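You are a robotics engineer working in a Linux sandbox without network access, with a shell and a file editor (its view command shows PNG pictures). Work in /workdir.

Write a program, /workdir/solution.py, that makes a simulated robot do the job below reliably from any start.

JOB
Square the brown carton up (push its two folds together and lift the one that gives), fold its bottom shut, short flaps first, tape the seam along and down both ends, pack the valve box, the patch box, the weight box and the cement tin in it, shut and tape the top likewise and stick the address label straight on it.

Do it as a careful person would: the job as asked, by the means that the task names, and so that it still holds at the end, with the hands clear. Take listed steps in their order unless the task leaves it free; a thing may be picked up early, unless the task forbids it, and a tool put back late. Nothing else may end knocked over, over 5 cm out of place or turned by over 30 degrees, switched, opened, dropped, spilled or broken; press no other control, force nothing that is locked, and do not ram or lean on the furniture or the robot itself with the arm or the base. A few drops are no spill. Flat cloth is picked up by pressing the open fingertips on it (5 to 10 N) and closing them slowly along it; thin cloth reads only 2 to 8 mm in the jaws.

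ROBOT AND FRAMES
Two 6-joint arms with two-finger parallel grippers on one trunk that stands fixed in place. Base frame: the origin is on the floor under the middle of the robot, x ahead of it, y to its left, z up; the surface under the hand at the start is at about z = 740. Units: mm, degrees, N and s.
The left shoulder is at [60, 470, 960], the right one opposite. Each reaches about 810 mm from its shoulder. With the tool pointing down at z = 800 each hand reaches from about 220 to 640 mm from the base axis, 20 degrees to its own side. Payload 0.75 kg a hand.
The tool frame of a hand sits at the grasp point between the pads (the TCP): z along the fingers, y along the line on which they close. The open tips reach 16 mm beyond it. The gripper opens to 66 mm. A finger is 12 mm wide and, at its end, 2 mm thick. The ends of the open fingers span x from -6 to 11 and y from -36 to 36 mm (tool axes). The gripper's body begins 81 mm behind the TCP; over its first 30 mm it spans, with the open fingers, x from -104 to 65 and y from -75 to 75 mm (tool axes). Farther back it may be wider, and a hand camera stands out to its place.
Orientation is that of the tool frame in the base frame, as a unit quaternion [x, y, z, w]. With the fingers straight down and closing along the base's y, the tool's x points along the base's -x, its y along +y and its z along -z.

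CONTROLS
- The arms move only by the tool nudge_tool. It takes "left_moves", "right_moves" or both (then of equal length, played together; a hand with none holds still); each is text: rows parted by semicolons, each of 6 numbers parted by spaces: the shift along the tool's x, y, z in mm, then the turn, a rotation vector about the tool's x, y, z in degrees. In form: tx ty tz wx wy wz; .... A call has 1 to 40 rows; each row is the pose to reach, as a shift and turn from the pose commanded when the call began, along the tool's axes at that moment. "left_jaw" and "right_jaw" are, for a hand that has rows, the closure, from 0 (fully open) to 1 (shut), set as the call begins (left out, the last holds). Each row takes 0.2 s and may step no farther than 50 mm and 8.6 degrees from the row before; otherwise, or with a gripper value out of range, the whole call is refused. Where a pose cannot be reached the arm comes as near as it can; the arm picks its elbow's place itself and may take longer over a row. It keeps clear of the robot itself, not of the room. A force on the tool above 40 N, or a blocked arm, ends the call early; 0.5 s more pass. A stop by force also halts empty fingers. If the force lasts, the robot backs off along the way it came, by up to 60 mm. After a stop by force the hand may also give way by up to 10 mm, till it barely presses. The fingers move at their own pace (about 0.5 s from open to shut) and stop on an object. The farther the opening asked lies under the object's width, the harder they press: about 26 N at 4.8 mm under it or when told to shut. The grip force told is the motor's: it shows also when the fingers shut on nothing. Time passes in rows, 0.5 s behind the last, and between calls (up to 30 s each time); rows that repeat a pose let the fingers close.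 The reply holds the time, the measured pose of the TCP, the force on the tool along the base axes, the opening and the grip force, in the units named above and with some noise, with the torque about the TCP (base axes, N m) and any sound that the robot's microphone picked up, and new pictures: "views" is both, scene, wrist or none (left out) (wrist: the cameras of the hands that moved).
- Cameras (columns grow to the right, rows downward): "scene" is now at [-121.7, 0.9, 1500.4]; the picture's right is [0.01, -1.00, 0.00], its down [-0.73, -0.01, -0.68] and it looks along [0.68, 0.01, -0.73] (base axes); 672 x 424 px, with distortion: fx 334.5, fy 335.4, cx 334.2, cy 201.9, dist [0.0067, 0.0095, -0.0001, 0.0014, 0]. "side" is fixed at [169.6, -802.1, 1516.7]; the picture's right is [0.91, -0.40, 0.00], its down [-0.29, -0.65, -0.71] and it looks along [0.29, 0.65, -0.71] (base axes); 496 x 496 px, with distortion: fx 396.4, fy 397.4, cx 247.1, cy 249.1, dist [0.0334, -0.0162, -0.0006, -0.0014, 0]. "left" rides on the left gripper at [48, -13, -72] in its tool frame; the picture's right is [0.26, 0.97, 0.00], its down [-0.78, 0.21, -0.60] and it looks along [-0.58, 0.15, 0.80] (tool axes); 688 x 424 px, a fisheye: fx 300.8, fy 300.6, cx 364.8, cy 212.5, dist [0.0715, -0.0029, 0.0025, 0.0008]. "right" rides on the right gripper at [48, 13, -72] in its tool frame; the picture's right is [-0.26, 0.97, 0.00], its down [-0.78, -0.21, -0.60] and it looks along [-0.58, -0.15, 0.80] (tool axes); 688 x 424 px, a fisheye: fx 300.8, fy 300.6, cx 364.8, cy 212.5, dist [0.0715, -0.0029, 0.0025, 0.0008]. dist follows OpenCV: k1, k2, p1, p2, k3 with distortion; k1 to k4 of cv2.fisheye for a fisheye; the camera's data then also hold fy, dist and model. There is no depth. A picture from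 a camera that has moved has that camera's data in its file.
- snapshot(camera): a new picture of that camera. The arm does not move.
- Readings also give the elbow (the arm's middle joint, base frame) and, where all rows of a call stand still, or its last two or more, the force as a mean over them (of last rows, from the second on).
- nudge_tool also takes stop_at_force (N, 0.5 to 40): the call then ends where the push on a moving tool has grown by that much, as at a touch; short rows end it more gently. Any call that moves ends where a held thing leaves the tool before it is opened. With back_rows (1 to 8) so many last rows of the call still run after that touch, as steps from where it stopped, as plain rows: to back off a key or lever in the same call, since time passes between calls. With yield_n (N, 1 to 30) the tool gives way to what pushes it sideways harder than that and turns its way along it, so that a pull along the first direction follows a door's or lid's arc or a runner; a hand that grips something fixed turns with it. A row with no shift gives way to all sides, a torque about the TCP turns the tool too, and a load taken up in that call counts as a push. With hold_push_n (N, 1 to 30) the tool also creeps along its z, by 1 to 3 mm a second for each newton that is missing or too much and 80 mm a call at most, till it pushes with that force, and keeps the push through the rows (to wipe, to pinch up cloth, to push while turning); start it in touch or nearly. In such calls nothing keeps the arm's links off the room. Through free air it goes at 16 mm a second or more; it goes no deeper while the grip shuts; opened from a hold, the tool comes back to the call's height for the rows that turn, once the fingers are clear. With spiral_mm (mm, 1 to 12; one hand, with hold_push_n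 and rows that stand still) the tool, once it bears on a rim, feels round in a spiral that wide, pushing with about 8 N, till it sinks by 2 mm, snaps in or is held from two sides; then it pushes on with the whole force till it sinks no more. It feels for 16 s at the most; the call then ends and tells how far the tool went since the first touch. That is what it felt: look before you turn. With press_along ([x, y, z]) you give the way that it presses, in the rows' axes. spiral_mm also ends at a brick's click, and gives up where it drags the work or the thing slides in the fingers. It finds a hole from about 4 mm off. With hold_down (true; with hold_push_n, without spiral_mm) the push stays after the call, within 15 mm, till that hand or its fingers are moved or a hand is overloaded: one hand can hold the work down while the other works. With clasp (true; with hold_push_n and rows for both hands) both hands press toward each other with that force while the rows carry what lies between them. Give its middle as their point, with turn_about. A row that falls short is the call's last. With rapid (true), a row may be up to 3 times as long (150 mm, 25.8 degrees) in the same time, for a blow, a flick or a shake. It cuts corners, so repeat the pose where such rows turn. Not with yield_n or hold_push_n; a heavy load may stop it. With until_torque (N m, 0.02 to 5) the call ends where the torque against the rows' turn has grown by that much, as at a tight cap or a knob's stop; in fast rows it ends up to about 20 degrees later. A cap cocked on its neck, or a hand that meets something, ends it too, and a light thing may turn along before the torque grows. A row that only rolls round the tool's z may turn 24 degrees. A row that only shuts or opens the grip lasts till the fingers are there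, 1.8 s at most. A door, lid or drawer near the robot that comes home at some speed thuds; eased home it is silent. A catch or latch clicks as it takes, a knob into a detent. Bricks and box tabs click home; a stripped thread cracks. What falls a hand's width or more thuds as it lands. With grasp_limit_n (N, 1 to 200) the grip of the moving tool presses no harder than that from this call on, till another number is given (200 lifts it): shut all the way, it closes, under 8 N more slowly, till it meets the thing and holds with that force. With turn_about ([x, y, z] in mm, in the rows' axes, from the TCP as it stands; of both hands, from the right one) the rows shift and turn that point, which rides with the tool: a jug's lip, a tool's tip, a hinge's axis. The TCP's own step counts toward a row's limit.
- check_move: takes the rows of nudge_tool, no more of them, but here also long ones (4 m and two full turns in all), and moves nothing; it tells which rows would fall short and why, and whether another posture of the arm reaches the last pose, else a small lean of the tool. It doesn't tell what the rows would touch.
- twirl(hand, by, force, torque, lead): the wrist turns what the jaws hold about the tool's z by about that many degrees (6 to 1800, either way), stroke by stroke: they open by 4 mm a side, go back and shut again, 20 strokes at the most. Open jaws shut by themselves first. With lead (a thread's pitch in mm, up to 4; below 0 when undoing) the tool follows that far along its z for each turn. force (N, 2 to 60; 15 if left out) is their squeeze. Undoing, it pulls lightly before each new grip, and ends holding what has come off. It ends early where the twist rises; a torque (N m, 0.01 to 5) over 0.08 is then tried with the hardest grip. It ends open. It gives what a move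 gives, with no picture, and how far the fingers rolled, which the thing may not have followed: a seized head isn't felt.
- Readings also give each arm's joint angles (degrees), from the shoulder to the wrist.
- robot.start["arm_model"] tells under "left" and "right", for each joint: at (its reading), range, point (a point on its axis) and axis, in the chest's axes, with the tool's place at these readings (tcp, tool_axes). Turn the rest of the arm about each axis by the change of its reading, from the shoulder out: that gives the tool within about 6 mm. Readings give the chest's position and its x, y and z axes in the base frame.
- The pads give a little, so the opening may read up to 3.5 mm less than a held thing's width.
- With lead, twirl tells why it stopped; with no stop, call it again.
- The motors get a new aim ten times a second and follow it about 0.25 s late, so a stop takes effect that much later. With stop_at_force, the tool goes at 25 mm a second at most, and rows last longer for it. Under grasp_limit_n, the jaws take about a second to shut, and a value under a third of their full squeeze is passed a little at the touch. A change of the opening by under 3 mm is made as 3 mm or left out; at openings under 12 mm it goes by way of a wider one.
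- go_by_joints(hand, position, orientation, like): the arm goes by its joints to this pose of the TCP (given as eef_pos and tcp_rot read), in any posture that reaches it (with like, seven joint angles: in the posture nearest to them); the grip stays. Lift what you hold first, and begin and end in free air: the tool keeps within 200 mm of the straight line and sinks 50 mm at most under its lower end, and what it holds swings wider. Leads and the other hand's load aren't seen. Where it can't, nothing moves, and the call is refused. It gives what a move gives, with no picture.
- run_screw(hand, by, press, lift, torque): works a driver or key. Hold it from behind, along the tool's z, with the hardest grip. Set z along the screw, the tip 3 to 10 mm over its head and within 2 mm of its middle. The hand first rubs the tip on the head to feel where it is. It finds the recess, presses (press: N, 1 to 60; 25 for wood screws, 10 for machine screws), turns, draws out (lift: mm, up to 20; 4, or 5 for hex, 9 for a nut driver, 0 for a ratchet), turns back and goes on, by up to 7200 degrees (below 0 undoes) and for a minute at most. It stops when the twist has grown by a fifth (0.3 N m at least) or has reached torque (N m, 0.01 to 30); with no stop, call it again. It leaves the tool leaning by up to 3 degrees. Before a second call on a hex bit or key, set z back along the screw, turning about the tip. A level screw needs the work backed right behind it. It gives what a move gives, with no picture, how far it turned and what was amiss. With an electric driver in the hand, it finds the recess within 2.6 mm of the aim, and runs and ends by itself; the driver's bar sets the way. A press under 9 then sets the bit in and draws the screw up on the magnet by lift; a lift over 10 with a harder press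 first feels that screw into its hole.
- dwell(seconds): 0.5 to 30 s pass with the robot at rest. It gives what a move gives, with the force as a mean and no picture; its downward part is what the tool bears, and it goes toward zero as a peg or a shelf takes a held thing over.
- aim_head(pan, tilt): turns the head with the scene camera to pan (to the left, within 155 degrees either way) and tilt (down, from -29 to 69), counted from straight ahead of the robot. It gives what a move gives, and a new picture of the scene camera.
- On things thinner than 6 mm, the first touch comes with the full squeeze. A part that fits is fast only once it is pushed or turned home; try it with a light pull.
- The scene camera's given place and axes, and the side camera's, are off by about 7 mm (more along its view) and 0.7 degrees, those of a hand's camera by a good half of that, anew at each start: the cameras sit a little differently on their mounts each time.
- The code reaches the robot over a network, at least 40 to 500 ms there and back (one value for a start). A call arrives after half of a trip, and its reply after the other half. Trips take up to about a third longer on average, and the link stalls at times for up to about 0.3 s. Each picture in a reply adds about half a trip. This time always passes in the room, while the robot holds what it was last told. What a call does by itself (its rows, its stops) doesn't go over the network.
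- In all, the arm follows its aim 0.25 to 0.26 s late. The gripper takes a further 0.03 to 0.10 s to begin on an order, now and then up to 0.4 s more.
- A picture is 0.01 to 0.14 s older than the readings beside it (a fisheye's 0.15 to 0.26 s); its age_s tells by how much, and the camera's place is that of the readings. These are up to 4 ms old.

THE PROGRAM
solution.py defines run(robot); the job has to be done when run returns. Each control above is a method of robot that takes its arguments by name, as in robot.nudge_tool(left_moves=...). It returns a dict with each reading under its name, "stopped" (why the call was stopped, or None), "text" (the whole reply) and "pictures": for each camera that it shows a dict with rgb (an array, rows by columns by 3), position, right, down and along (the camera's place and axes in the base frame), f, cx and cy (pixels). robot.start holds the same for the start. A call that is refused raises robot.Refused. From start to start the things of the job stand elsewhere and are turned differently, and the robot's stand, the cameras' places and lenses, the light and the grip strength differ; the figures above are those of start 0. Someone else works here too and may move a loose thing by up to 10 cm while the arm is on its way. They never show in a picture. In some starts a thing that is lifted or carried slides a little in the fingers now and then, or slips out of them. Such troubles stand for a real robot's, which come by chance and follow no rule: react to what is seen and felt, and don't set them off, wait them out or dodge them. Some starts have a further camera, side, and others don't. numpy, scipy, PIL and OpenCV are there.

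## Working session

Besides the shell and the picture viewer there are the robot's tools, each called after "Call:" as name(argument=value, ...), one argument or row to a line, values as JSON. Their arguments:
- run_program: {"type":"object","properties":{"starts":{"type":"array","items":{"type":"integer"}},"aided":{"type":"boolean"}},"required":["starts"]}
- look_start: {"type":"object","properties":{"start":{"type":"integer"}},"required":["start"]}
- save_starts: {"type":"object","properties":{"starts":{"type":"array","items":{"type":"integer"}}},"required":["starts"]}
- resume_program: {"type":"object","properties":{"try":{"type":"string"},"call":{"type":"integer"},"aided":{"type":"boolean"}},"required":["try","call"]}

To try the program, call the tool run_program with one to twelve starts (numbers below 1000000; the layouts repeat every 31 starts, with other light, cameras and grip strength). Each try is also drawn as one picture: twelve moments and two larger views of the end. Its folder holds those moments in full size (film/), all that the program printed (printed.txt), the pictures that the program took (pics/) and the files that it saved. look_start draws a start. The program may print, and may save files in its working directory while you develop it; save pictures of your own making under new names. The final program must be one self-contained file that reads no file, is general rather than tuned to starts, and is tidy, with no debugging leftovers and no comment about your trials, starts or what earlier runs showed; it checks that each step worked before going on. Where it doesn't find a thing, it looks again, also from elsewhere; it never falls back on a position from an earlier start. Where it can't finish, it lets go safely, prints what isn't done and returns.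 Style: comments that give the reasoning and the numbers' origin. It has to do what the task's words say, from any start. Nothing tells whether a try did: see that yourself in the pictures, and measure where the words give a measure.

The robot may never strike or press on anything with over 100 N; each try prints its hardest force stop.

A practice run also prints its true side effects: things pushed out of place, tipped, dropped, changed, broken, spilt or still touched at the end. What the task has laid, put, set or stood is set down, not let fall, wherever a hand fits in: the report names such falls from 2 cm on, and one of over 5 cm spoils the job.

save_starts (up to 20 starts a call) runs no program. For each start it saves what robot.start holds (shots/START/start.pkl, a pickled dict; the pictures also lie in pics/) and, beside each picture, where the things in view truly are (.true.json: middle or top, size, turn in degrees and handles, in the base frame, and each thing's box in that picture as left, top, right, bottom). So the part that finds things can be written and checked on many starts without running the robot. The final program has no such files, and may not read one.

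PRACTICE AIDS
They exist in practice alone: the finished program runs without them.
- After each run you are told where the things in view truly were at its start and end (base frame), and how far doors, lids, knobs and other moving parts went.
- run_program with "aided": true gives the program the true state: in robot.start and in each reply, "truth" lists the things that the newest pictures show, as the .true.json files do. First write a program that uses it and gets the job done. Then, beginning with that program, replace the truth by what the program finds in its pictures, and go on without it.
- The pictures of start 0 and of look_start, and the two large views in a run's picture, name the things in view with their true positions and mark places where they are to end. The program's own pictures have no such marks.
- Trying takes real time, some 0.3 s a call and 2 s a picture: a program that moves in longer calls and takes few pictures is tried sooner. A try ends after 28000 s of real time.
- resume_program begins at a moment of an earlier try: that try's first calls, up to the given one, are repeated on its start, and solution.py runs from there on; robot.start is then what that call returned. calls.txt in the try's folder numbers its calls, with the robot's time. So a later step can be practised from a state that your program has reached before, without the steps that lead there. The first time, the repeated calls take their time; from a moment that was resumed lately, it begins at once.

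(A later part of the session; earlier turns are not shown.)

```bash
cd /workdir && for f in exp24.py exp25.py exp27.py; do echo "#### $f"; cat $f | cut -c1-190; done; for r in 061 062 063 064 065; do grep -o "^RES=dict(st" runs/${r}_*/solution.py >/dev/null; done; grep -v "gun phi" runs/065_*/log.txt | cut -c1-170 | tail -14
```

```text
#### exp24.py
def run(robot):
    b = Bot(robot, **RES)
    W = top_frame(kt(b)); H = pose((-197, 30, -13.3), axes(lean(48, X), -Y))
    P = lambda s, z, beta: W @ gun_at((3, s, z), beta, Y) @ H
    def rep(tag):
        g = inv(W) @ b.pose[R] @ inv(H)
        state(b); K, _ = truth_carton(b.T); H2 = gun_in_hand(b, -1)
        log("#%d %s roller" % (b.n, tag), g[:3, 3], b.o["right_grip_width"], "true", (inv(top_frame(K)) @ b.pose[R] @ inv(H2))[:3, 3], "K", K[:3, 3])
    b.move({L: shifted(b.cmd[L], -15 * Z)}, mm=5); b.rep("", [L])
    b.move({R: P(-170, -30, 120)}); b.move({R: P(-170, -12, 135)}); b.move({R: P(-105, -12, 135)}, mm=5); rep("in")
    b.move({R: P(-105, 20, 135)}, mm=5); rep("up")
    b.move({R: P(-145, 20, 130)}, mm=8); b.move({R: P(-140, 38, 115)}, mm=8); b.move({R: P(-112, 35, 85)}, mm=8); rep("over")
    b.move({R: P(-112, -4, 85)}, mm=5); rep("top")
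    b.move({R: P(-60, -2, 80)}, mm=8); rep("top")
    assert b.o["right_grip_width"] < 24
    side = lambda z: W @ tipat((62, 60, z), lean(48, vec(-1, -1, 0)), vec(1, 1, 0))
    b.move({L: shifted(b.cmd[L], at(W, (0, 80, 90)) - W[:3, 3])}, left_jaw=1)
    b.move({L: shifted(b.cmd[L], at(W, (40, 70, 10)) - W[:3, 3])})
    enter(b, L, [side(50), side(-35)]); b.move({L: side(15)}); b.move({L: side(-35)}, mm=8); b.rep("side", [L])
    b.move({R: P(40, -2, 65)}, mm=10, deg=2); rep("top")
    b.move({R: P(122, -6, 45)}, mm=8, deg=2); rep("end")
    b.move({R: P(155, 4, 35)}, mm=6, deg=2); rep("off")
    b.move({R: P(150, -25, 28)}, mm=6, deg=2); rep("down")
    for s in (125, 112, 100):
        b.move({R: P(s, -25, 28)}, mm=4); rep("press")
    b.call("snapshot", camera="left")
    b.move({R: P(140, -45, 40)}, mm=6, deg=3); rep("off")
    b.move({R: P(140, -50, 58)}, mm=6, deg=3); rep("tilt")
    b.move({R: P(190, -40, 58)}, mm=6, deg=3); rep("away")
    b.move({R: P(200, 50, 58)}, mm=10, deg=3); rep("away"); b.call("snapshot", camera="side")
#### exp25.py
def run(robot):
    b = Bot(robot, **RES)
    W = top_frame(kt(b)); H = pose((-197, 30, -13.3), axes(lean(48, X), -Y))
    off = np.zeros(3)
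    P = lambda s, z, beta: W @ gun_at(vec(0, s, z) + off, beta, Y) @ H
    def rep(tag):
        g = inv(W) @ b.pose[R] @ inv(H)
        state(b); K, _ = truth_carton(b.T); H2 = gun_in_hand(b, -1)
        log("#%d %s roller" % (b.n, tag), g[:3, 3], b.o["right_grip_width"], "true", (inv(top_frame(K)) @ b.pose[R] @ inv(H2))[:3, 3], "K", K[:3, 3], "off", off)
    def go(s, z, beta, **kw):
        b.move({R: P(s, z, beta)}, **kw)
        off[0] += 0.8 * (0 - (inv(W) @ b.pose[R] @ inv(H))[0, 3])
    off[0] = -5
    go(-55, -2, 80, mm=5); rep("top")
    b.move({L: shifted(b.cmd[L], 70 * Z)}, mm=15); rep("left up")
    side = lambda z: W @ tipat((62, 60, z), lean(48, vec(-1, -1, 0)), vec(1, 1, 0))
    b.move({L: shifted(b.cmd[L], at(W, (40, 100, 30)) - W[:3, 3])}, left_jaw=1)
    b.goto({L: side(50)}); b.move({L: side(15)}); b.move({L: side(-35)}, mm=8); b.rep("side", [L]); rep("side")
    for s, beta in ((-20, 75), (20, 68), (60, 60)):
        go(s, -2, beta, mm=10, deg=2)
    rep("top")
    go(95, -4, 52, mm=8, deg=2); go(122, -6, 45, mm=8, deg=2); rep("end")
    go(155, 4, 35, mm=6, deg=2); rep("off")
    go(150, -25, 28, mm=6, deg=2); rep("down")
    for s in (125, 112, 100):
        go(s, -25, 28, mm=4); rep("press")
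    b.call("snapshot", camera="left")
    b.move({R: P(140, -45, 40)}, mm=6, deg=3); rep("off")
    b.move({R: P(140, -50, 58)}, mm=6, deg=3); rep("tilt")
    b.move({R: P(190, -40, 58)}, mm=6, deg=3); rep("away")
    b.call("snapshot", camera="side")
#### exp27.py
def run(robot):
    b = Bot(robot, **RES)
    W = top_frame(kt(b))
    b.move({R: shifted(b.cmd[R], vec(0, 0, 110))}); b.move({R: shifted(b.cmd[R], vec(0, -300, 60))})
    b.move({L: shifted(b.cmd[L], 90 * Z)}, mm=15)
    b.goto({L: look(L, at(W, (30, 230, 130)), at(W, (0, 90, 0)), -Z)}, views="both", left_jaw=0)
    b.goto({L: look(L, at(W, (0, 150, 170)), at(W, (0, 20, 0)), -Z)}, views="wrist")
    #251  K [ 424.8 -190.3  876.2] l [-6.  8.  0.] h [  0.   0. -10.] th 89 lb=90 rb=90 fb=90 kb=90 lt=0 kt=0
  #252 ['heard: snap']
```

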